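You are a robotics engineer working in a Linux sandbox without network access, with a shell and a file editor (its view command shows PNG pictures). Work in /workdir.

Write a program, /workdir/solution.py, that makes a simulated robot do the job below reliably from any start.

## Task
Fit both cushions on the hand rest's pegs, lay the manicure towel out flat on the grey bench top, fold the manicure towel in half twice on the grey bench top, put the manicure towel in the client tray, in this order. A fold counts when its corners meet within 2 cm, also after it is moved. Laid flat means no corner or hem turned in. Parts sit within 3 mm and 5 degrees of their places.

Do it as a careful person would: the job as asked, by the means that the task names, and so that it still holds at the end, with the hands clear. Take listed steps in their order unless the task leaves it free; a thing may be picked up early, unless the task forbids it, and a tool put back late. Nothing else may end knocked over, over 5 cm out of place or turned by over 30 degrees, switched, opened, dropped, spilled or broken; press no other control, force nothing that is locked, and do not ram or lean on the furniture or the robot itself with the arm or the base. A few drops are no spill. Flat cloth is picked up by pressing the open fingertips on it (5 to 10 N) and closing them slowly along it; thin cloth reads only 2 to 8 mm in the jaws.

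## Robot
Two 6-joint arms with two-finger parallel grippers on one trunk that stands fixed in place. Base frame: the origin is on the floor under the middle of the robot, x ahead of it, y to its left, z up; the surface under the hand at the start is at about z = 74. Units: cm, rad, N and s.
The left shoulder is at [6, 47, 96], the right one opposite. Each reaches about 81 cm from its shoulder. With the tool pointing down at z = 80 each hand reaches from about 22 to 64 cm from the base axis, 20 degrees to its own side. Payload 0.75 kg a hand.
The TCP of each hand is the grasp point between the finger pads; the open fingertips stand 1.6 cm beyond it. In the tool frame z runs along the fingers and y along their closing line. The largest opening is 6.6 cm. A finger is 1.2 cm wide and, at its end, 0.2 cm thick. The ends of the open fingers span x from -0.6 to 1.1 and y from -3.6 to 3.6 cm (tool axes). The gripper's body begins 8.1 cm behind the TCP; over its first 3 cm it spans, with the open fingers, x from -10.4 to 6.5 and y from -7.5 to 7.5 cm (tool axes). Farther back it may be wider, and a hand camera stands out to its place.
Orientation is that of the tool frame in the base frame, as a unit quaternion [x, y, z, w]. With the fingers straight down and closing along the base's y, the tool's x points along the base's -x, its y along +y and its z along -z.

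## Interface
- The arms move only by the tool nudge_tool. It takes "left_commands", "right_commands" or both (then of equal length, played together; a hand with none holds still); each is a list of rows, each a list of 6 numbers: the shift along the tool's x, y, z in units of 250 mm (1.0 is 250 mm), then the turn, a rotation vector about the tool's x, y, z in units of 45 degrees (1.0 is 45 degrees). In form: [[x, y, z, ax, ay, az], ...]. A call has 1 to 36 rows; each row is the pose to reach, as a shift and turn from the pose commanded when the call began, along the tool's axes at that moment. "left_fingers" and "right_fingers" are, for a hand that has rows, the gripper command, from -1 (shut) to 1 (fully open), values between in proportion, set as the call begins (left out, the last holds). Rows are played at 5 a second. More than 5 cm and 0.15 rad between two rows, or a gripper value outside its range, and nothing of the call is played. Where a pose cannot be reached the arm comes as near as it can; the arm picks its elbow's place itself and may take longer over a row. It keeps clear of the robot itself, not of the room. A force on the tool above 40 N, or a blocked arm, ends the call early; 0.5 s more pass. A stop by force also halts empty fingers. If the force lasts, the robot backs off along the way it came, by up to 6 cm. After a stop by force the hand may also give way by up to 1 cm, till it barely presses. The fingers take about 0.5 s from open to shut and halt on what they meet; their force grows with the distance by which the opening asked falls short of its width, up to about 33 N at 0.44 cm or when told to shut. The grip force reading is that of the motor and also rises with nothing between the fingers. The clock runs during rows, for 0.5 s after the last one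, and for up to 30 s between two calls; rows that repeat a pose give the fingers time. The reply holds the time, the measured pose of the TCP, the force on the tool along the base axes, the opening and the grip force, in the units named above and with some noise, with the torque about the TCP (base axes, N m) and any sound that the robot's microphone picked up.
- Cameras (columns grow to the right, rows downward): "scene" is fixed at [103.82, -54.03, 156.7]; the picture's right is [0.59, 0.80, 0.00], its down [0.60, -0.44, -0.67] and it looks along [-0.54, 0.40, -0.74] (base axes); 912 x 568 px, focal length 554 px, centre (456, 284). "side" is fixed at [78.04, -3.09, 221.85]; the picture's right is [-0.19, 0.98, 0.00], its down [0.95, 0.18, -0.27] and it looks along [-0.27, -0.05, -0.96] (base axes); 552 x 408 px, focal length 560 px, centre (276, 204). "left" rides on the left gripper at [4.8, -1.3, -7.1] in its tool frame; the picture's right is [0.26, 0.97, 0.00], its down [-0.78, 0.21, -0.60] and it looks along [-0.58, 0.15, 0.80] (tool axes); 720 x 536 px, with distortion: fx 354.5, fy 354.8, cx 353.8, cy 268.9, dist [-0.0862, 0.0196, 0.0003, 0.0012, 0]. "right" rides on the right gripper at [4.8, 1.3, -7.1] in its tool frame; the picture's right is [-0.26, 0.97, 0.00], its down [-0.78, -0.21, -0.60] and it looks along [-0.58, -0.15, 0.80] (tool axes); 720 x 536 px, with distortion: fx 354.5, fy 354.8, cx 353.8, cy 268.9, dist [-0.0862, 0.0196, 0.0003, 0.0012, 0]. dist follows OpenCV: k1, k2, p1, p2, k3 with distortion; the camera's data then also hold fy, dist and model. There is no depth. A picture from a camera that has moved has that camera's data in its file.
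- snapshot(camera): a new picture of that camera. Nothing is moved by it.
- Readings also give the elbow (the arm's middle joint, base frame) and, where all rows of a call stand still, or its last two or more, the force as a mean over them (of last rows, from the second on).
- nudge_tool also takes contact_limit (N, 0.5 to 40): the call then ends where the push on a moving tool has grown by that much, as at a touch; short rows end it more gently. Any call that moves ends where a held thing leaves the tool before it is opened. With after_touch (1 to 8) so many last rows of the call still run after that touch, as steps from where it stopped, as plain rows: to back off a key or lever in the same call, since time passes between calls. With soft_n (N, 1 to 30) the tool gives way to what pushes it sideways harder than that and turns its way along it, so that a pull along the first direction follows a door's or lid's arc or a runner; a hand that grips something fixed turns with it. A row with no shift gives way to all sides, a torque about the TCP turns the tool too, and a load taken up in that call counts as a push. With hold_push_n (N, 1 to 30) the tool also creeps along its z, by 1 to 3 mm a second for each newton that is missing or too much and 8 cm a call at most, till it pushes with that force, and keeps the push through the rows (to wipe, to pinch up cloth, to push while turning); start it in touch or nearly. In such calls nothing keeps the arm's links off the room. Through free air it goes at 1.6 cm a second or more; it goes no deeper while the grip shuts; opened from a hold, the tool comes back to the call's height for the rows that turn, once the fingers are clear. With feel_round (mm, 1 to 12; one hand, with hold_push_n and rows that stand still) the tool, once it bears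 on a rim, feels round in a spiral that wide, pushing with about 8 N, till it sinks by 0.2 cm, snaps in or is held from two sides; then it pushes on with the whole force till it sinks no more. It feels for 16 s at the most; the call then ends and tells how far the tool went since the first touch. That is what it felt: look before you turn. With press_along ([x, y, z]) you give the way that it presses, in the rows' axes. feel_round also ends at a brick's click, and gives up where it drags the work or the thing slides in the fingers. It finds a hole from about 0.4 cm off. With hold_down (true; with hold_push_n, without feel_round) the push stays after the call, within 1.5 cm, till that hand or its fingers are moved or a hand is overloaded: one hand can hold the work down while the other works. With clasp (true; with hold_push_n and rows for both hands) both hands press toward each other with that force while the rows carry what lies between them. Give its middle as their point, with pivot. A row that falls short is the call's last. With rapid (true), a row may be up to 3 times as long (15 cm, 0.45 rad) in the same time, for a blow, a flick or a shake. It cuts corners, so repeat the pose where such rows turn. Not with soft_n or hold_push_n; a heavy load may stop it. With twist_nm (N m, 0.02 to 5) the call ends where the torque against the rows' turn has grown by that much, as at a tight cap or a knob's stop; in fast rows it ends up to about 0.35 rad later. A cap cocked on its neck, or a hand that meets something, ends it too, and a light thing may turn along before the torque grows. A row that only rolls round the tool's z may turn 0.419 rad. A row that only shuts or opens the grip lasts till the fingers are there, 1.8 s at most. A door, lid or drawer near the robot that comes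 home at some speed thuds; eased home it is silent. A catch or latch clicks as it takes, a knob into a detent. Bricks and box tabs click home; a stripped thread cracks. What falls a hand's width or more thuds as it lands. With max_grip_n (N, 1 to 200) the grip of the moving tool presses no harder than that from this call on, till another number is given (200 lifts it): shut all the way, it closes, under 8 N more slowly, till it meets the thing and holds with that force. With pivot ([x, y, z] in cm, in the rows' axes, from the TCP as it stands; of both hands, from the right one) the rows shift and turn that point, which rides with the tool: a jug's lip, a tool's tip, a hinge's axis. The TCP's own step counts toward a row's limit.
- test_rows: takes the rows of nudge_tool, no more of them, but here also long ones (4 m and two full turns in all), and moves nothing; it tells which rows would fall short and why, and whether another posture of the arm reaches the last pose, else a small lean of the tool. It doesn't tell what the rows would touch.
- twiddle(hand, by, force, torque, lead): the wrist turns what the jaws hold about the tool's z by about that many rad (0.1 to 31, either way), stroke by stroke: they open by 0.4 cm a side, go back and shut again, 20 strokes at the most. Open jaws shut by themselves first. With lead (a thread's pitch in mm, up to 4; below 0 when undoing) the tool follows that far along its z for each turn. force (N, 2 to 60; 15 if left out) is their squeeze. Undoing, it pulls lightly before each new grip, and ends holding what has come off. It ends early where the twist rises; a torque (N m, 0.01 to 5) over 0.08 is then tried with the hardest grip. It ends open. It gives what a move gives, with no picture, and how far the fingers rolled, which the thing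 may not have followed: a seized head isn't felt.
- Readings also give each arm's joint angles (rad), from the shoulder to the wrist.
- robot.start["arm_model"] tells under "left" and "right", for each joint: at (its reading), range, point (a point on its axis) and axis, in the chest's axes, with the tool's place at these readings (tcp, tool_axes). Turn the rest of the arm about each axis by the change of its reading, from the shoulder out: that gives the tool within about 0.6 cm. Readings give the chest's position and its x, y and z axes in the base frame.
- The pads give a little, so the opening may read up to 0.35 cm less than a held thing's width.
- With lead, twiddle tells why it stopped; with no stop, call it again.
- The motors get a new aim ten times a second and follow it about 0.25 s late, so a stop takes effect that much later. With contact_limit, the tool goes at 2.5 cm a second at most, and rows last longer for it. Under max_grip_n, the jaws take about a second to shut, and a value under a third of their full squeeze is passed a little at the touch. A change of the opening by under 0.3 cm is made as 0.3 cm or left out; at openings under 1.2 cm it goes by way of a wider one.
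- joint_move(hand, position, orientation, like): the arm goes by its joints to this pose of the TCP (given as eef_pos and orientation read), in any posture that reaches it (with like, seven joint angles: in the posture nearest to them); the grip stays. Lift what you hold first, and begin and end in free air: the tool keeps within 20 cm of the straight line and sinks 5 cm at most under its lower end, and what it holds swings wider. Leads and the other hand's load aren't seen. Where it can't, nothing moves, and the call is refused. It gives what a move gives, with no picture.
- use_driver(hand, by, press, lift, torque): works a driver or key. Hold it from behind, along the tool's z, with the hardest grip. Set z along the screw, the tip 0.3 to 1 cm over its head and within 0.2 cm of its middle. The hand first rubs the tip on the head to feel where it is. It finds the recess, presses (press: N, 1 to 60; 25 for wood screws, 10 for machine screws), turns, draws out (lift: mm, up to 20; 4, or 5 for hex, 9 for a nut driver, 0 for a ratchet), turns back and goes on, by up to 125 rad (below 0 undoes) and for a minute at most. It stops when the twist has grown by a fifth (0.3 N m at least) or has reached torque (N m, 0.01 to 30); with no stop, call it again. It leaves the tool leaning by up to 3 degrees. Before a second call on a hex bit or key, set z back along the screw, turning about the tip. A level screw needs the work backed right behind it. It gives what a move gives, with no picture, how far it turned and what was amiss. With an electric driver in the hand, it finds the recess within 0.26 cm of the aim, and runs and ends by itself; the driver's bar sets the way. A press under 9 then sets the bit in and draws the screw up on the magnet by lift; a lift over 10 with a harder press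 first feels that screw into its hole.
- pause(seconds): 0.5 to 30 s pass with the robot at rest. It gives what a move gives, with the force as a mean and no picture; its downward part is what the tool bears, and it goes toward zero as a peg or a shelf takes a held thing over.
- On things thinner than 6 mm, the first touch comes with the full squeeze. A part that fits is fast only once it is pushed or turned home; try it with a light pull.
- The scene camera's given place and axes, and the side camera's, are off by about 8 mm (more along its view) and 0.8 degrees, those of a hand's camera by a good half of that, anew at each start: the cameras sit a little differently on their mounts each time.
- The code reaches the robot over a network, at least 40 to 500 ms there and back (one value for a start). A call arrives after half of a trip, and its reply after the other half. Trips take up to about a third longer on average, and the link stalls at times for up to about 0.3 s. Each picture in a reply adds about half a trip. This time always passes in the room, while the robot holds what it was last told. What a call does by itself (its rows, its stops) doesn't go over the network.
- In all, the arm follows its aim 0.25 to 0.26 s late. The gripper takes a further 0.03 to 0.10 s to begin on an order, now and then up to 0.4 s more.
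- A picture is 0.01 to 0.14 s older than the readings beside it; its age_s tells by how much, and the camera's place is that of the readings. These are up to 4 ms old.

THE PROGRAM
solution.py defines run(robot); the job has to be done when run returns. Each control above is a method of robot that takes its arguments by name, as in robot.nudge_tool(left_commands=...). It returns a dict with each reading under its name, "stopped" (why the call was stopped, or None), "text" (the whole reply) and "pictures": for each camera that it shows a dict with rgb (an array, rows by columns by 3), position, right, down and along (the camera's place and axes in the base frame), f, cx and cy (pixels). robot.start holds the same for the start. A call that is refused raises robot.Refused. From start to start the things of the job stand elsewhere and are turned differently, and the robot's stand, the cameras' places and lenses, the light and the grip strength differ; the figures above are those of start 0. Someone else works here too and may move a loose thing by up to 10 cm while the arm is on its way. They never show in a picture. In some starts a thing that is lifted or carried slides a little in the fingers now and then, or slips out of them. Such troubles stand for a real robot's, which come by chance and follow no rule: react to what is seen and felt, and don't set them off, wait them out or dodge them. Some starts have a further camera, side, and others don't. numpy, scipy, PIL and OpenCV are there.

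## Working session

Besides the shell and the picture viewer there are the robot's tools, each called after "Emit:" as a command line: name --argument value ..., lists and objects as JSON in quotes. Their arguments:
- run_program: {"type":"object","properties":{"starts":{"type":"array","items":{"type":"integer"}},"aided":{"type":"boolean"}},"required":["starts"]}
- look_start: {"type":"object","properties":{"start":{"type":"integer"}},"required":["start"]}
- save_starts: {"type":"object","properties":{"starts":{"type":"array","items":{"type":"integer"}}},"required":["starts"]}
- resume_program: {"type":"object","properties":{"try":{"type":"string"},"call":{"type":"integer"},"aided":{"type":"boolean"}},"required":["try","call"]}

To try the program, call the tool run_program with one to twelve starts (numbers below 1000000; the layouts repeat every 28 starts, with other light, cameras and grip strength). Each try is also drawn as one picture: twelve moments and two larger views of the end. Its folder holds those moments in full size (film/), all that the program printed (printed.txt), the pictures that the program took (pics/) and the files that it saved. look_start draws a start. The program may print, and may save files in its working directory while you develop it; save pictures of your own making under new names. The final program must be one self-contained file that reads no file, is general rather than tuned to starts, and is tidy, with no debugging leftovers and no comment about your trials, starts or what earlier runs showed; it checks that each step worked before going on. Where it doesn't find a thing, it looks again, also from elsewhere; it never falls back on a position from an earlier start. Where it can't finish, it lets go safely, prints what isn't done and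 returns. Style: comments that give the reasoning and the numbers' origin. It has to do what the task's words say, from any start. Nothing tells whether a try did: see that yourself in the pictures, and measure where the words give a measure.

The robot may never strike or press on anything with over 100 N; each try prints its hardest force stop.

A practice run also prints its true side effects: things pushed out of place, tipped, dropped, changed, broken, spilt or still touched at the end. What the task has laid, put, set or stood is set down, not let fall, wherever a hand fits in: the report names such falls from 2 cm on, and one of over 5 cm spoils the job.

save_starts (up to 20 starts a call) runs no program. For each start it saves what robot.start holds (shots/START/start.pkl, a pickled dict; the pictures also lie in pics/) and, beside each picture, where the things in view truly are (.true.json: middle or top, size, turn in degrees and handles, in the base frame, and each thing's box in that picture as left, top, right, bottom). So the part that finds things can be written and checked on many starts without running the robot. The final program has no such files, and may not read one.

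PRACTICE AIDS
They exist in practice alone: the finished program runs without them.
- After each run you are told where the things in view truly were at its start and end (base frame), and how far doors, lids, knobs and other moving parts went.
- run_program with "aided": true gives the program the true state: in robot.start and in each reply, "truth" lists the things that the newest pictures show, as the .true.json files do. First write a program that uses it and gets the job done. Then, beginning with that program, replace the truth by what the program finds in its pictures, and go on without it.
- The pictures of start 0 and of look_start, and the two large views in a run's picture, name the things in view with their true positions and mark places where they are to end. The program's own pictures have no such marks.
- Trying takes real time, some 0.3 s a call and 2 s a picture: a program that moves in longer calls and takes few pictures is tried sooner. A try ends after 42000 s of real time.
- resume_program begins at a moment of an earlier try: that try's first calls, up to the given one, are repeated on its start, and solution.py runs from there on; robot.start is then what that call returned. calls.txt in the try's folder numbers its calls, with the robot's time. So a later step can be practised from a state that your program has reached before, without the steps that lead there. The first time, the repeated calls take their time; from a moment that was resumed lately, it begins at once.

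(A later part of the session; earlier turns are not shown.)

View /workdir/v/a.png

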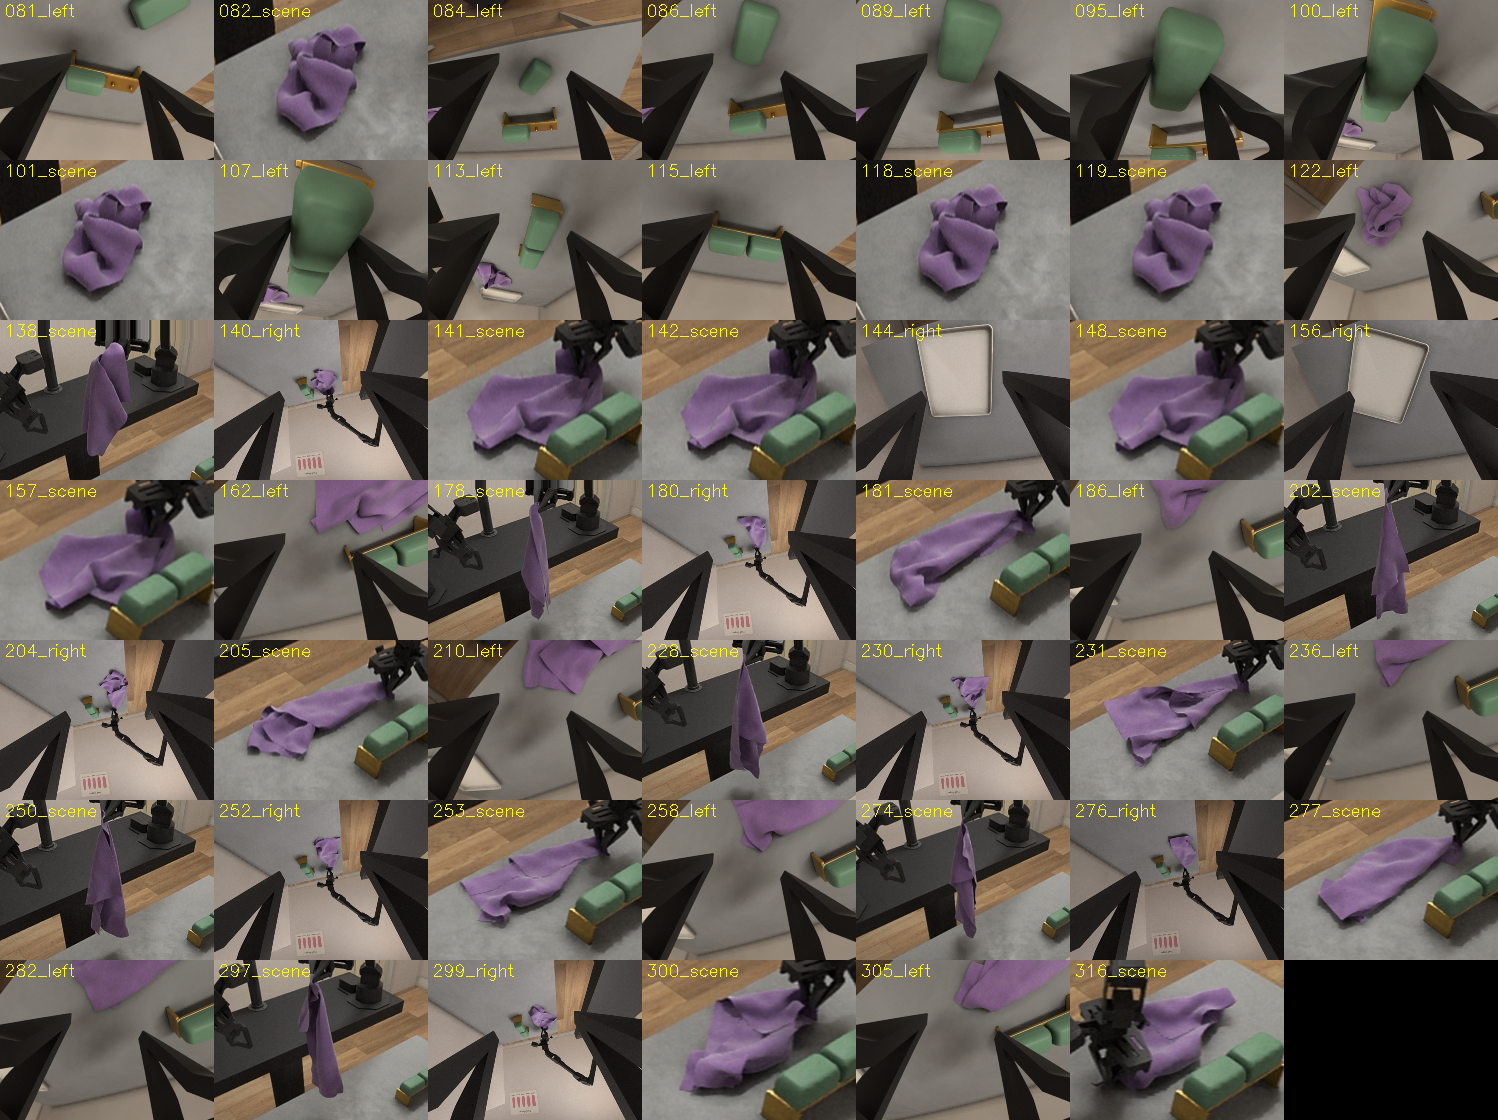

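```bash
cd /workdir; cut -c1-200 runs/071_start10/log.txt | sed -n '/checkpoint cush/,/^Traceback/p' | grep -v "^  press\|^  shut\|lay start"; ls runs/071_start10/pics/*.png | wc -l; ./crop.sh 071_start10 7 46 110
```

```text
== checkpoint cush call 102
heap left [36. -4.]
hang n120 t169 w425 jaws 0.43 6.59 | (38.4 -10.1 45.5) (34.8 -15.2 38.2) (39.1 -15.3 26.3) (35.4 -10.7 46.5) open 0.1 top 52.6 D 3.22 12.65 9.61 21.04 19.90 9.46
trailed n123 t176 w476 jaws 0.42 6.59 | (29.3 41.0 0.1) (36.0 21.4 1.8) (45.7 17.5 0.1) (34.4 34.4 0.1) open 0.24 top 4.3
tray [ 51.1  -31.41   3.07] 96 [0.07 0.09]
  route 2.42889566663724 (array([ 0., 11.]), np.float64(2.153613885515315)) [ -4.1  -14.59  -0.46]
  spotted [ 53.   -33.     3.04]
  wall 0.26
  slid [ 0.14  0.64 -0.1 ] [ 0.66 -0.12  0.36] 0.27
tray [ 47.31 -44.98   2.63] 93 [0.04 0.07]
tray aside n137 t197 w630 jaws 0.42 6.58 | (29.2 41.1 0.1) (36.1 21.5 1.8) (45.7 17.6 0.1) (34.5 34.5 0.1) open 0.24 top 4.2 tray {'centre': [48.0, -44.8, 75.1], 'yaw': -119.0}
trail 0 [43.81 15.24] 25.6
 tip left [43.19 13.89] -84
hang n156 t230 w790 jaws 0.26 6.58 | (34.5 -7.4 7.4) (35.8 -18.9 24.3) (38.6 -10.2 49.7) (30.4 -15.9 19.1) open 0.1 top 51.0
trailed n159 t238 w846 jaws 0.24 6.58 | (27.8 3.1 0.2) (35.3 15.5 1.6) (40.4 36.6 0.6) (35.1 13.8 0.9) open 0.36 top 4.6 D 12.97 21.73 14.56 23.41 35.79 1.85
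trail 1 [27.88  3.14] 36.6
 tip left [27.89  2.95] -85
hang n178 t270 w1076 jaws 0.22 6.58 | (35.3 -12.0 51.2) (28.2 -9.7 13.0) (33.8 -7.0 3.1) (42.7 -18.0 25.5) open 0.1 top 51.2
trailed n181 t278 w1140 jaws 0.22 6.58 | (37.2 38.5 2.0) (29.1 5.3 0.3) (25.8 -2.5 0.1) (35.8 18.7 0.1) open 0.44 top 3.6
trail 2 [25.95 -2.59] 42.5
 tip right [25.54 -2.6 ] -109
== checkpoint diag call 194
  up n197 t305 w1409 jaws 0.21 0.24 | (39.3 13.1 36.6) (38.3 -13.6 16.3) (35.7 -27.9 36.9) (35.5 3.2 15.9) open 0.13 top 36.9
  laid n205 t319 w1542 jaws 0.22 0.24 | (27.2 13.2 2.0) (44.8 -11.6 0.1) (23.8 -27.8 1.4) (42.6 4.9 0.2) open 0.54 top 2.8
  flap scene left [17.51  9.74]
  flap scene right [19.85 -6.66]
  flap side left [17.37  9.66]
  flap side right [19.75 -6.38]
== checkpoint M call 207
  hem left 0.010 0.213
  hem right 0.130 0.912
upper right
 tip right [ 44.04 -11.01] -8
 tip right [ 44.01 -11.73] -9
adjacent n237 t368 w1954 jaws 0.22 0.22 | (27.1 13.2 1.9) (43.4 -11.0 2.1) (26.3 -27.2 0.9) (42.2 5.6 0.2) open 0.54 top 2.2
  up n240 t375 w1988 jaws 0.22 0.21 | (42.9 8.3 37.0) (42.6 -18.1 38.5) (45.1 -23.4 12.9) (39.4 14.0 11.6) open 0.15 top 38.5
  laid n248 t388 w2059 jaws 0.22 0.21 | (30.9 8.5 1.8) (30.6 -18.1 2.8) (52.7 -21.7 0.1) (48.7 17.4 0.2) open 0.84 top 2.8
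  patch [38.08 -3.89] 8.2 [24.57 39.06] 1131 [-2.16 -1.77 -0.01  0.43  1.75] flaw 2.10
unpinched n257 t400 w2125 jaws 6.54 6.59 | (29.2 9.7 3.4) (27.8 -22.6 2.7) (53.2 -21.5 0.1) (46.8 17.2 0.2) open 0.85 top 3.4
  patch [37.35 -4.05] 7.3 [25.76 39.11] 1158 [-2.73 -1.69 -0.03  0.55  2.01] flaw 2.63
sheet False n265 t412 w2156 jaws 6.59 6.59 | (29.3 11.6 3.2) (26.2 -23.5 2.2) (52.8 -21.8 0.1) (46.7 17.2 0.2) open 0.87 top 3.2
 tip left [25.68 13.39] 139
 tip right [ 27.15 -22.06] -137
 tip right [ 24.23 -22.55] -143
  up n308 t481 w2553 jaws 0.27 0.24 | (41.0 10.5 38.6) (40.8 -21.0 38.2) (45.2 -22.5 16.1) (42.7 14.2 20.2) open 0.2 top 38.6
  laid n316 t495 w2651 jaws 0.29 0.24 | (29.3 10.3 3.7) (28.9 -21.2 2.8) (44.3 -20.4 0.1) (46.2 16.4 0.2) open 0.7 top 3.7
  patch [36.44 -4.03] 7.9 [26.91 37.82] 1087 [-3.5  -1.93 -0.03  0.2   0.43] flaw 3.45
unpinched n325 t507 w2704 jaws 6.59 6.56 | (22.0 12.2 -2.0) (27.0 -23.7 2.8) (44.4 -20.4 0.1) (46.6 16.5 0.2) open 0.88 top 2.8
  patch [35.98 -4.21] 7.2 [27.09 38.06] 1023 [-3.18 -2.   -0.03  0.61  0.66] flaw 3.10
sheet False n333 t516 w2722 jaws 6.54 6.56 | (22.0 12.2 -2.0) (26.0 -24.3 2.4) (44.4 -20.4 0.1) (46.6 16.5 0.2) open 0.9 top 2.7
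 tip left [21.82 12.56] 194
 tip right [ 25.52 -23.97] -131
 tip right [ 23.12 -24.19] -126
  up n373 t586 w3046 jaws 0.18 0.24 | (36.8 11.8 32.7) (40.2 -24.9 37.2) (41.1 -24.7 15.0) (41.1 12.6 16.9) open 0.21 top 37.2
  laid n381 t599 w3137 jaws 0.14 0.24 | (24.1 11.5 0.1) (27.9 -24.8 1.9) (51.4 -26.1 0.1) (49.8 13.5 0.2) open 0.89 top 2.8
  patch [38.07 -6.87] 2.3 [26.57 38.7 ] 1212 [-1.58 -1.07 -0.03  0.46  0.99] flaw 1.55
unpinched n390 t611 w3211 jaws 6.58 6.56 | (22.6 10.8 0.1) (26.0 -26.2 0.3) (51.9 -25.8 0.1) (49.3 13.5 0.2) open 0.93 top 1.9
  patch [37.99 -6.94] 3.0 [26.67 38.73] 1071 [-2.12 -1.42 -0.02  0.6   0.8 ] flaw 2.05
sheet False n398 t623 w3250 jaws 6.59 6.54 | (22.6 10.8 0.1) (26.2 -26.2 0.1) (51.9 -25.8 0.1) (49.3 13.5 0.2) open 0.93 top 1.9
OVER a corner or hem stays turned in
over n399 t623 w3251 jaws 6.59 6.54 | (22.6 10.8 0.1) (26.2 -26.2 0.1) (51.9 -25.8 0.1) (49.3 13.5 0.2) open 0.93 top 1.9
Traceback (most recent call last):
102
```

View /workdir/v/a.png

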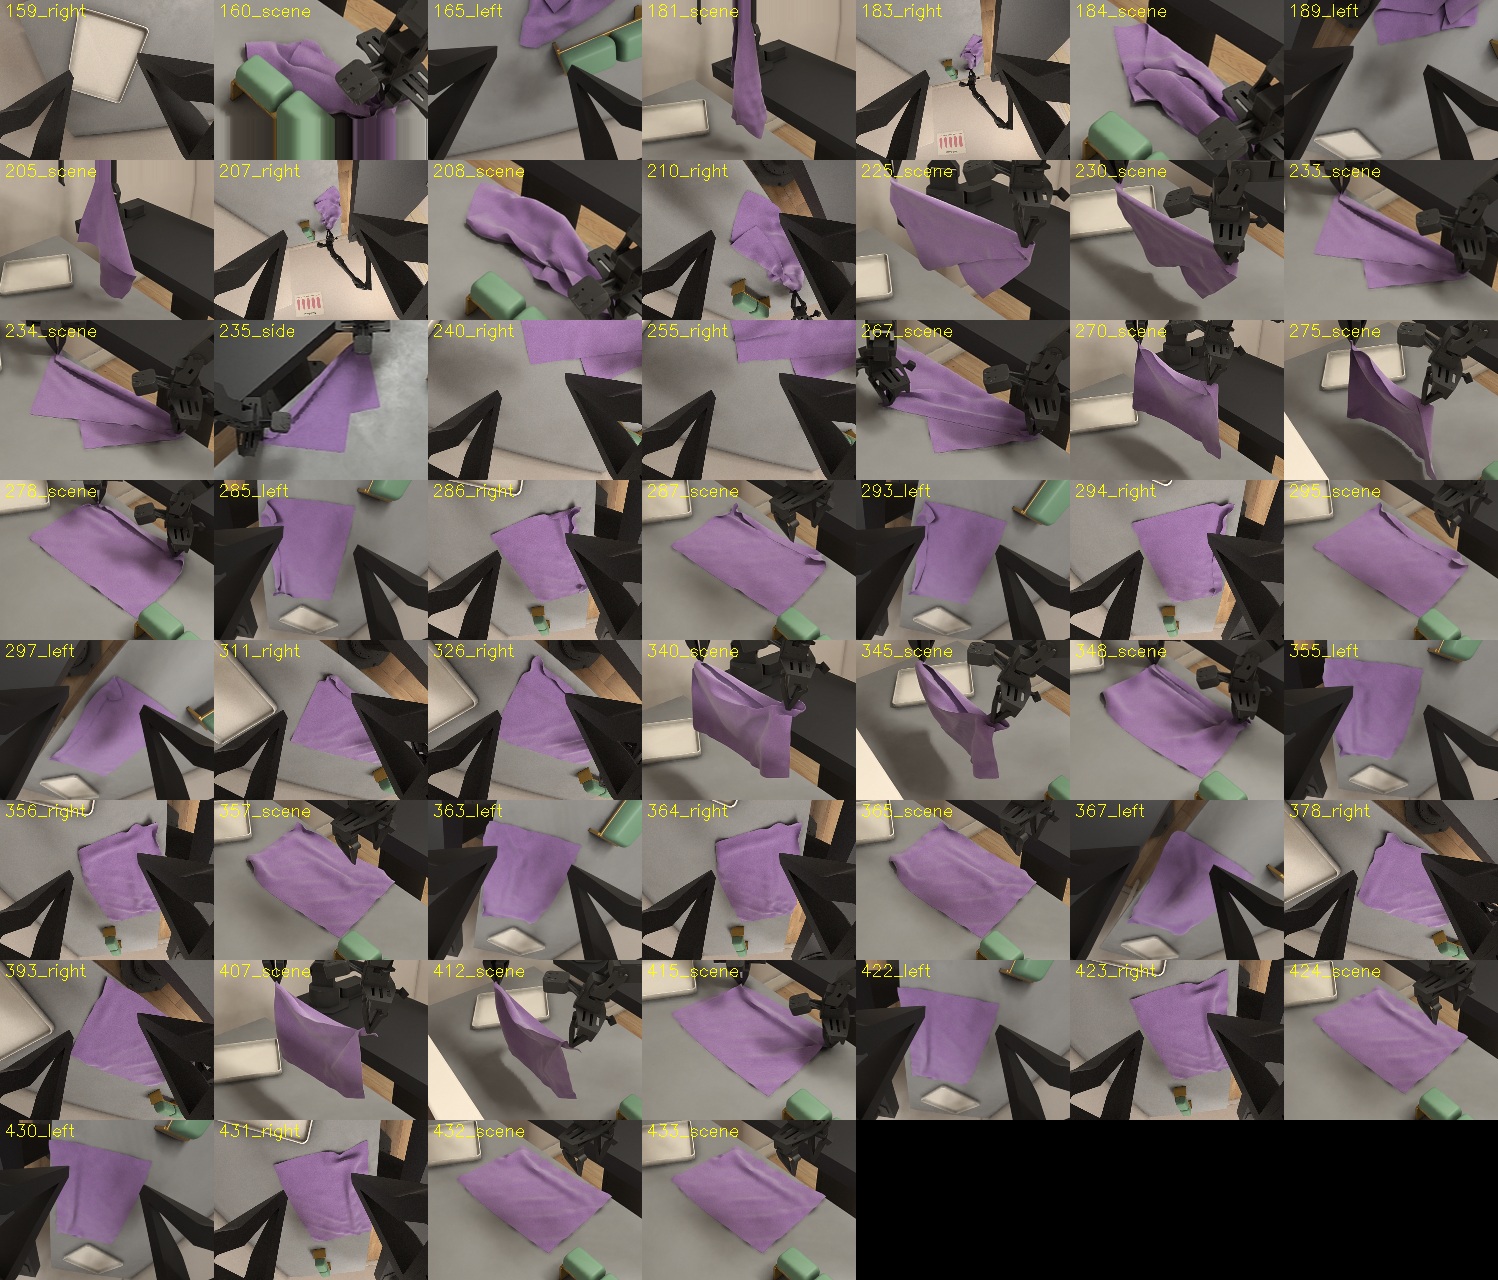

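```bash
cd /workdir; ls; wc -l src/*.py; cat b.sh r.sh crop.sh; cat dev/h.py dev/f.py
```

```text
__pycache__
b.sh
crop.sh
dev
last.sh
m.sh
mont.py
old
p.sh
pics
r.sh
runs
shots
show_truth.py
solution.py
src
start0
v
z.sh
   32 src/10_head.py
  148 src/20_geometry.py
   79 src/30_arm.py
  185 src/40_vision.py
  251 src/50_rig.py
  157 src/60_survey.py
  258 src/70_cushions.py
  207 src/75_room.py
  191 src/80_cloth.py
  108 src/82_sight.py
  211 src/85_spread.py
  157 src/87_fold.py
   61 src/88_tray.py
   52 src/90_run.py
 2097 total
#!/bin/bash
cd /workdir; cat src/[1-9]*.py "$@" > solution.py; python3 -m py_compile solution.py
#!/bin/bash
# r.sh RUN CHECKPOINT devfile : build a resume program
cd /workdir; echo "BLOB='$(base64 -w0 runs/$1/cp_$2.pkl)'" > dev/_blob.py; ./b.sh dev/h.py dev/_blob.py "${@:3}"
python3 -c "
import pickle; print('call',pickle.load(open('runs/$1/cp_$2.pkl','rb'))['n'])"
#!/bin/bash
# crop.sh RUN cols first last : scene pictures cropped round the towel, others scaled
cd /workdir; python3 - "$@" <<'P'
import sys,glob,os,cv2,numpy as np
run,cols=sys.argv[1],int(sys.argv[2]); a=int(sys.argv[3]) if len(sys.argv)>3 else 1; b=int(sys.argv[4]) if len(sys.argv)>4 else 99
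fs=sorted((f for f in glob.glob(f'runs/{run}/pics/*.png') if '/000_' not in f),key=lambda f:int(os.path.basename(f).split('_')[0]))[a-1:b]
W=1500//cols; H=W*3//4; out=[]
for f in fs:
    im=cv2.imread(f)
    if 'scene' in f or 'side' in f:
        l=np.log(cv2.GaussianBlur(im,(0,0),2).astype(float)+6); m=((l[...,0]-l[...,1])>.13)&((l[...,2]+l[...,0]-2*l[...,1])>.35)
        n,lab,st,_=cv2.connectedComponentsWithStats(m.astype(np.uint8))
        if n>1:
            x,y,w,h,_=st[1+st[1:,4].argmax()]; w2=int(max(w,h*4/3)*1.3+30); cx,cy=x+w/2,y+h/2
            im=cv2.getRectSubPix(im,(w2,w2*3//4),(float(cx),float(cy)))
    im=cv2.resize(im,(W,H),interpolation=cv2.INTER_CUBIC); cv2.putText(im,os.path.basename(f)[:-4],(4,16),0,.55,(0,255,255),1); out.append(im)
out+=[np.zeros_like(out[0])]*(-len(out)%cols)
cv2.imwrite('v/a.png',np.vstack([np.hstack(out[i:i+cols]) for i in range(0,len(out),cols)]))
P
# dev harness
import pickle,time,base64,traceback
np.set_printoptions(precision=2,suppress=True,linewidth=200)
_TIMES=open('times.txt','w')
class Counter:
    def __init__(s,robot,n=0,start=None):
        s.r=robot; s.n=n; s.start=start or robot.start; s.Refused=robot.Refused; s.last=robot.start; s.truth={}; s.log=[]
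    def __getattr__(s,k):
        f=getattr(s.r,k)
        def g(**a):
            s.n+=1; w=time.time(); r=f(**a); s.last=r; s.t=r.get('time',s.__dict__.get('t',0)); print(s.n,k,'%.1f %.1f'%(s.t,time.time()-w),file=_TIMES,flush=True)
            if r.get('stopped') and not a.get('feel_round'): print(f'   [{s.n}] STOP',r['stopped'])
            for key in r:
                if 'out of reach' in key: print(f'   [{s.n}]',key)
            for l in r['text'].splitlines():
                if 'sound' in l or 'heard' in l: print(f'   [{s.n}]',l)
            for t in r.get('truth',[]) or []: s.truth[t['name'] if 'name' in t else str(t)[:20]]=t
            return r
        return g
_look=Rig.look
LOOKS=[]
def _look2(self,camera):
    v=_look(self,camera)
    LOOKS.append(dict(n=self.robot.n,camera=camera,pose=tuple(v.pose),given=tuple(v.given),grey=v.grey,truth=self.robot.last.get('truth'),hands={h:tuple(self.pose(h)) for h in HANDS},opening={h:self.arms[h].opening for h in HANDS}))
    pickle.dump(LOOKS,open('looks.pkl','wb'))
    return v
Rig.look=_look2
def checkpoint(rig,name,**extra):
    n=rig.robot.n
    st=dict(n=n,values=rig.values,greys=rig.greys,fixed=rig.fixed_cameras,extra=extra,
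      more={k:v for k,v in rig.__dict__.items() if k not in ('robot','arms','fixed_cameras','priors','sightings','greys','values','first_views')},
      arms={h:{k:(('P',)+tuple(v) if isinstance(v,Pose) else v) for k,v in a.__dict__.items()} for h,a in rig.arms.items()})
    pickle.dump(st,open(f'cp_{name}.pkl','wb')); name.isdigit() or log(f'== checkpoint {name} call {n}')
def restore(robot,blob):
    st=pickle.loads(base64.b64decode(blob)); rig=Rig.__new__(Rig)
    rig.robot=Counter(robot,st['n']); rig.values=st['values']; rig.greys=st['greys']; rig.fixed_cameras=st['fixed']; rig.priors={}; rig.sightings=[]; rig.arms={}
    rig.__dict__.update(st['more'])
    for h,d in st['arms'].items():
        a=Arm.__new__(Arm); a.__dict__.update({k:(Pose(*v[1:]) if isinstance(v,tuple) and len(v) and isinstance(v[0],str) else v) for k,v in d.items()}); rig.arms[h]=a
    return rig,st['extra']
def show_cal(rig):
    for k,v in rig.values.items(): log(k,np.degrees(v) if 'joints' in k else (np.r_[v[:3],np.degrees(v[3:])] if len(v)==6 else np.r_[v[:2],np.degrees(v[2])]))
    log('res',np.array([np.median(abs(f(rig.values,1))) for _,f in rig.sightings]))
_LOG=open('log.txt','w')
def log(*a): print(*a,file=_LOG,flush=True)
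def things(rig,name): return [t for t in (rig.robot.last.get('truth') or []) if t['name']==name]

def guarded(f):
    def g(robot):
        try: f(robot)
        except Exception as e: log(traceback.format_exc()); print('EXC',repr(e))
    return g
def tw(rig,tag='',cam='scene'):
    v=rig.look(cam); t=things(rig,'manicure towel')
    if t: log(tag,'n',rig.robot.n,'corners',t[0]['own_corners'],'open',t[0]['lies_open'],'top',t[0]['top_z'],'jaws',[rig.arms[h].opening for h in HANDS],'tips',rig.tips('left'),rig.tips('right'))
    checkpoint(rig,str(rig.robot.n))
    return np.array(t[0]['own_corners']) if t else None
import copy
def probe(rig,paths):
    arms=copy.deepcopy(rig.arms)
    call={h+'_commands':rig.rows(h,p) for h,p in paths.items()}
    rig.arms=arms
    r=rig.robot.r.test_rows(**call); return r['text'] if isinstance(r,dict) else r
_T0=time.time()
def clock(rig,tag=''): log('clock',tag,'wall %.0f sim %.0f n %d'%(time.time()-_T0,getattr(rig.robot,'__dict__').get('t',0),rig.robot.n))
# dev wrapper for the whole job
def dist(c): return np.array([norm(c[i]-c[j]) for i,j in ((0,3),(1,2),(0,1),(3,2),(0,2),(1,3))])
def tw(rig,tag='',cam='scene'):
    rig.look(cam); t=things(rig,'manicure towel'); y=things(rig,'client tray')
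    head='%s n%d t%.0f w%.0f jaws %.2f %.2f'%(tag,rig.robot.n,rig.robot.__dict__.get('t',0),time.time()-_T0,*[rig.arms[h].opening for h in HANDS])
    if t and 'own_corners' in t[0]:
        c=np.array(t[0]['own_corners']); c2=c-[0,0,74]
        head+=' | '+' '.join('(%.1f %.1f %.1f)'%tuple(p) for p in c2)+' open %s top %.1f'%(t[0]['lies_open'],t[0]['top_z']-74)
        if dist(c).min()<6: head+=' D '+' '.join('%.2f'%d for d in dist(c))
    if y and tag in('tray aside','end'): head+=' tray '+str({k:v for k,v in y[0].items() if k in('centre','middle','turn','yaw','yaw_deg','turn_deg')})
    log(head)
OVER=[0,0]
class Abort(Exception): pass
def start_over(rig,room,trouble):
    log('OVER',trouble); tw(rig,'over'); OVER[0]+=1
    if OVER[0]>OVER[1]: raise Abort()
def reroom(d):
    r=Room.__new__(Room); r.__dict__.update(d); return r
_run=run
@guarded
def run(robot): _run(Counter(robot))
```

```bash
cd /workdir; cat src/80_cloth.py src/82_sight.py
```

```text
# ---------------------------------------------------------------- handling cloth

PRESS = 8.0             # N on the open fingertips; the task gives 5 to 10
CLOTH_IN_JAWS = 0.08    # shut on nothing the jaws read about 0, on a pinch of one layer 0.15 to 0.25


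def reach_pose(rig, hand, point, heading=None, lean=0.0, at=TIP):
    """The tool's point `at` put at a place, as near to the wanted turn as the arm holds with ease.

    Where the arm needs more reach, the tool leans away from its shoulder.
    """
    arm, outward = rig.arms[hand], bearing(rig, hand, point)
    wanted = tool_axes(outward if heading is None else heading, lean)
    turns = [about_z(outward) @ about_y(-tilt) @ about_z(-outward) @ wanted
             for tilt in np.radians(np.arange(0, 90, 3))]
    poses = [Pose(point - axes @ at, axes) for axes in turns]
    return next((pose for pose in poses if arm.ease(pose) > 0.6), max(poses, key=arm.ease))


def level_pose(rig, hand, xy, heading, opening, period=np.pi, stiffness=1.2):
    """Fingertips on the bench with the closing line level, turned as near as may be to a heading.

    With a period of pi the opposite heading does as well.
    """
    arm, outward = rig.arms[hand], bearing(rig, hand, xy)
    best = (-np.inf, None)
    for turn in wrap(heading - outward + np.radians(np.arange(0, 360, 5))):
        off = abs(wrap(outward + turn - heading, period))
        for lean in np.radians(np.arange(-20, 56, 5)):
            score = -stiffness * off - abs(lean) - 0.1 * abs(turn)
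            if score < best[0]:
                continue
            pose = tip_pose(at_height(xy, 0), tool_axes(outward + turn, lean))
            ease = min(arm.ease(pose), arm.ease(pose.shifted(4 * UP)))
            score -= 2 * max(0.6 - ease, 0) + 9 * (ease < 0)
            if score > best[0]:
                score -= 1.5 * max(0.7 - clearance(pose, opening, [rest_obstacle(rig)]), 0)
                best = max(best, (score, pose), key=lambda option: option[0])
    if arm.ease(best[1]) < 0 or clearance(best[1], opening, [rest_obstacle(rig)]) < -0.5:
        raise Failed("the towel is out of reach")
    return best[1]


def bear(rig, hand, point, roll=0.0, force=PRESS, rows=2):
    """Push the fingertips down at a point and roll them about it; the roll and height reached."""
    axes, out = rig.pose(hand).R, unit(point - rig.arms[hand].shoulder)
    # The arm is softest about its shoulder: pushed that way round, the fingers do not slide.
    way = unit(np.cross(np.cross(UP, out), out))
    shift = (point - rig.tips(hand)) * [1, 1, 0]
    turn = roll * unit(np.cross(axes[:, 1], UP))
    row = np.r_[shift @ axes / 25, turn @ axes / (np.pi / 4)].tolist()
    rig.send({hand + "_commands": [row] * rows}, None,
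             {"hold_push_n": force, "press_along": (way @ axes).tolist(), "pivot": TIP.tolist()})
    return np.arcsin(rig.pose(hand).R[2, 1]), rig.tips(hand)[2]


def press(rig, hand, pose, within=0.12):
    """Come down on the cloth where a pose puts the open fingertips, and bear on both alike.

    Rocked to either side, the hand rises by the side's fingertip; the two heights tell the
    roll at which both touch.
    """
    point = pose.apply(TIP)
    rig.settle(hand, pose.shifted(1.6 * UP), within)
    rig.move(hand, pose.shifted(0.4 * UP), speed=0.4)
    roll, _ = bear(rig, hand, point, rows=6)
    first_roll, first_height = bear(rig, hand, point, 0.035 - roll)
    roll, height = bear(rig, hand, point, -0.04 - first_roll)
    level = (first_roll + roll) / 2 + (height - first_height) / (rig.arms[hand].opening + 0.7)
    level = np.clip(level, -0.04, 0.035)
    for _ in range(4):
        if abs(level - roll) < within / 24:
            break
        roll, _ = bear(rig, hand, point, level - roll)
    log("  press", hand, rig.tips(hand) - point, "level %.1f roll %.1f" % tuple(np.degrees([level, roll])), "head %.0f lean %.0f" % (np.degrees(angle_of(pose.R[:, 1])) - 90, np.degrees(np.arccos(-pose.R[2, 2]))))  # DEBUG


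def relieve(rig, hand):
    """Take back the push on the bench."""
    bear(rig, hand, rig.tips(hand), force=1, rows=7)


def shut(rig, hands):
    """Close slowly along the cloth, which rises between the fingers, then squeeze."""
    rig.hold(hands, 5, {hand: 0 for hand in hands}, max_grip_n=12)
    rig.hold(hands, 1, {hand: 0 for hand in hands}, max_grip_n=33)
    log("  shut", hands, [rig.arms[hand].opening for hand in hands])  # DEBUG


def holds(rig, hands):
    return all(rig.arms[hand].opening > CLOTH_IN_JAWS for hand in hands)


def check_hold(rig, hands):
    if not holds(rig, hands):
        raise Failed("the towel has slipped out of the fingers")


def pinch(rig, hand, xy, heading, opening, **options):
    """Pinch the cloth at a place, in a ridge along a heading; whether the jaws hold it."""
    pose = level_pose(rig, hand, xy, heading, opening, **options)
    rig.rise([hand], 10)
    rig.travel({hand: pose.shifted(10 * UP)}, grips={hand: opening}, max_grip_n=33)
    press(rig, hand, pose, within=0.3)
    shut(rig, [hand])
    relieve(rig, hand)
    return holds(rig, [hand])


def unpinch(rig, hands, opening):
    """Undo pinches the way they were made: the fingers open on the bench and spread the ridge."""
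    for hand in hands:
        bear(rig, hand, rig.tips(hand), force=5, rows=6)
    rig.hold(hands, 6, {hand: opening for hand in hands})
    rig.follow({hand: [rig.pose(hand).shifted(4 * UP)] for hand in hands}, speed=1.0)


def release(rig, hands):
    """Open only a little, since the fingers would take the cloth along, and draw them out."""
    rig.hold(hands, 3, {hand: 2.5 for hand in hands})
    rig.follow({hand: [rig.pose(hand).shifted(-4 * rig.pose(hand).R[:, 2])] for hand in hands}, speed=1.5)


def pat(rig, spots):
    """Press creases flat with the shut fingertips, each hand at its equally many spots."""
    routes = {}
    for hand, places in spots.items():
        pose = level_pose(rig, hand, places[0], bearing(rig, hand, places[0]), 0)
        # The arm gives by 1 cm for 5 to 15 N.
        routes[hand] = [pose.shifted(np.r_[xy - places[0], height])
                        for xy in places for height in (3.5, 2.2, 1, 0, -0.8, -0.8, -0.8, 0.5, 2, 3.5)]
    rig.rise(list(spots), 5)
    rig.travel({hand: route[0].shifted(2 * UP) for hand, route in routes.items()},
               grips={hand: 0 for hand in spots})
    rig.play(routes)
    rig.rise(list(spots), 5)


def carry(rig, stations, speed):
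    """Both hands in step through stations, each a pose for either hand."""
    rig.follow({hand: [station[hand] for station in stations] for hand in HANDS}, speed=speed)


def span(rig):
    return norm(rig.tips("left") - rig.tips("right"))


def lay(rig, station, length, ramp, speed=2.5, over=1.0, end=0.6):
    """Lay down cloth that hangs by `length` from both hands, hem first.

    station(distance, height) gives the hands' poses that far before their end.  The hem
    touches during a shallow ramp and is drawn along, so that it cannot turn under.  Then the
    hands come down as fast as they advance, and the cloth unrolls without sliding.
    """
    knee = length - 2.5
    carry(rig, [station(knee + ramp, length + 5)], 2)
    rig.hold(HANDS, 3)
    check_hold(rig, HANDS)
    carry(rig, [station(knee + ramp, length + over)], 1)
    tw(rig, "  lay start")  # DEBUG
    carry(rig, [station(knee + ramp / 2, (length + over + knee) / 2), station(knee, knee),
                station((knee + 1) / 2, (knee + 1.5) / 2), station(1, 1.5)], speed)
    carry(rig, [station(0, end)], 1)
    tw(rig, "  laid")  # DEBUG
    check_hold(rig, HANDS)


def part_hands(rig):
    """Up and apart, from where the hands stand back to back."""
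    rig.follow({hand: [rig.pose(hand).shifted([0, 9 * side(hand), 9])] for hand in HANDS}, speed=2)


def let_go(rig, room):
    """Set down whatever cloth is held, and clear the bench of both hands."""
    keeper = [hand for hand in HANDS if CLOTH_IN_JAWS < rig.arms[hand].opening < 2
              and rig.tips(hand)[2] > BENCH_Z + 3][:1]
    free = [hand for hand in HANDS if hand not in keeper]
    rig.hold(free, 3, {hand: max(rig.arms[hand].opening, 3.0) for hand in free})
    if span(rig) < 25:
        rig.rise(HANDS, 5)
        part_hands(rig)
    rig.park(free)
    for hand in keeper:
        spot = (room.lane + 2, room.strip[1])
        rig.rise([hand], 12)
        rig.travel({hand: reach_pose(rig, hand, at_height(spot, 12))})
        rig.move(hand, reach_pose(rig, hand, at_height(spot, 1.5)), speed=1.5)
        release(rig, [hand])
        rig.park([hand])


# ---------------------------------------------------------------- seeing the towel

Patch = namedtuple("Patch", "place half flaw")  # a rectangle of cloth and how far its edge strays
FREE_RAY = unit(np.array([0, -0.42, 1]))    # the middle of the band that the fingers leave free


def view_pose(rig, hand, xy, heading, distance, lean=0.0):
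    """The tool pose that shows a place on the bench clear of the fingers."""
    at = rig.arms[hand].mount.apply(distance * FREE_RAY)
    return reach_pose(rig, hand, at_height(xy, 0), heading, lean, at)


def look_down(rig, spots, distance):
    """Each hand's view of its spot, given as place and heading."""
    rig.rise(list(spots), 11)
    rig.travel({hand: view_pose(rig, hand, *spot, distance) for hand, spot in spots.items()},
               grips={hand: MAX_OPENING for hand in spots})
    return {hand: rig.look(hand) for hand in spots}


def towel_edge(view, height=0.2):
    """The towel's outline in a view as places on the bench, but for where something hides it."""
    tint = cv2.GaussianBlur(view.rgb @ np.float32(TINTS["towel"]), (0, 0), 0.7)
    rest = cv2.dilate(view.mask("brass") * (view.blue < -0.45) | view.mask("cushion"), np.ones((9, 9)))
    edge = [np.zeros((0, 2))]
    for contour in view.contours("towel"):
        points, outward = snap_to_edge(contour, tint)
        # A contact shadow is dark only for some pixels, a finger for many.
        true = np.max([sample(view.brightness, points + k * outward) for k in (5, 12)], 0) > DARK
        true &= sample(view.fingers | rest, points + 3 * outward) == 0
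        true &= ((contour > 4) & (contour < view.size - 5)).all(1)
        if true.sum() > 20:
            edge.append(view.on_plane(points[true], height))
    edge = np.concatenate(edge)
    return edge[((edge > SEARCH_AREA[0] - 5) & (edge < SEARCH_AREA[1] + 5)).all(1)]


def towel_spots(view, margin):
    """Places on a 1 cm grid that are covered by the towel, up to `margin` inside its outline."""
    xs, ys = (np.arange(low, high) for low, high in zip(*SEARCH_AREA))
    pixels, seen = view.pixels(grid(xs, ys, [BENCH_Z + 1]))
    covered = seen & (sample(view.mask("towel"), pixels) > 0)
    depth = distance_transform_edt(covered.reshape(len(xs), len(ys))).ravel()
    return grid(xs, ys)[depth >= np.clip(depth.max(), 2, margin)]


def find_tip(points, near, outward, within):
    """The outline's farthest point in a direction near a place, and the way that it points."""
    points = points[norm(points - near) < within]
    if len(points) < 20:
        raise Failed("the towel's tip is not where it should be")
    tip = points[np.argmax(points @ direction(outward))]
    flanks = points[np.abs(norm(points - tip) - 3.5) < 1.0] - tip
    if len(flanks) < 2:
        return tip, outward
    turns = wrap(np.arctan2(-flanks[:, 1], -flanks[:, 0]) - outward)
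    return tip, outward + (turns.min() + turns.max()) / 2


def fit_patch(points, place, half, spread=1.0, scales=(4, 2, 0.7, 0.25)):
    """The rectangle that an outline follows, from a guess of its place and half sizes."""
    points = points[box_distance(unplaced(place, points), half) < 10]
    if len(points) < 100:
        raise Failed("the towel is not where it was laid")
    values = {"place": np.array(place, float), "half": np.array(half, float)}

    def misfit(values, scale):
        return box_distance(unplaced(values["place"], points), values["half"])
    robust_fit([(["place", "half"], misfit)], values,
               {"place": (values["place"], PLACE_PRIOR), "half": (values["half"], spread)}, scales)
    # Ten edge points are under 1 cm of outline; fewer may be specks.
    flaw = np.sort(np.abs(misfit(values, 1)))[-10]
    log("  patch", values["place"][:2], "%.1f" % np.degrees(values["place"][2]), 2 * values["half"], len(points), np.percentile(misfit(values, 1), [0.5, 5, 50, 95, 99.5]), "flaw %.2f" % flaw)  # DEBUG
    return Patch(values["place"], values["half"], flaw)


def survey_patch(rig, place, half, distance, height):
    """A rectangle of cloth seen from over both of its ends, and each hand's part of its outline."""
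    spots = {hand: (placed(place, np.array([0, side(hand) * (half[1] - 2)])),
                    place[2] - side(hand) * np.pi / 2) for hand in HANDS}
    edges = {hand: towel_edge(view, height) for hand, view in look_down(rig, spots, distance).items()}
    # Seen at a slant from the other end, raised edges would be misplaced.
    edges = {hand: edge[side(hand) * unplaced(place, edge)[:, 1] > -4] for hand, edge in edges.items()}
    return fit_patch(np.concatenate(list(edges.values())), place, half), edges


def hem_contrast(view, start, end):
    """How clearly a thin line shows on the towel along the middle third between two places.

    The line is the side of a hem that lies on other cloth.
    """
    light = np.log(view.rgb.mean(-1) + 6)
    cloth = cv2.morphologyEx(view.mask("towel"), cv2.MORPH_CLOSE, np.ones((5, 5), np.uint8))
    along, across = np.linspace(0.33, 0.68, 72), np.arange(-2.5, 2.5, 0.06)
    normal = unit(end - start)[::-1] * [1, -1]
    best = 0.0
    for skew in np.arange(-1.5, 1.6, 0.1):
        offsets = across + skew * np.linspace(-1, 1, len(along))[:, None]
        points = (start + along[:, None] * (end - start))[:, None] + offsets[..., None] * normal
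        pixels = view.pixels(np.dstack([points, np.full(offsets.shape, BENCH_Z + 0.3)]))[0]
        strips = sample(light, pixels).reshape(6, -1, len(across)).mean(1)
        lines = gaussian_filter1d(strips, 7, axis=1) - gaussian_filter1d(strips, 1, axis=1)
        on_cloth = sample(cloth, pixels).reshape(6, -1, len(across)).all(1)
        lines *= gaussian_filter1d(on_cloth * 1.0, 7, axis=1) > 0.98
        best = max(best, np.abs(np.median(lines, 0))[12:-12].max())
    return best
```

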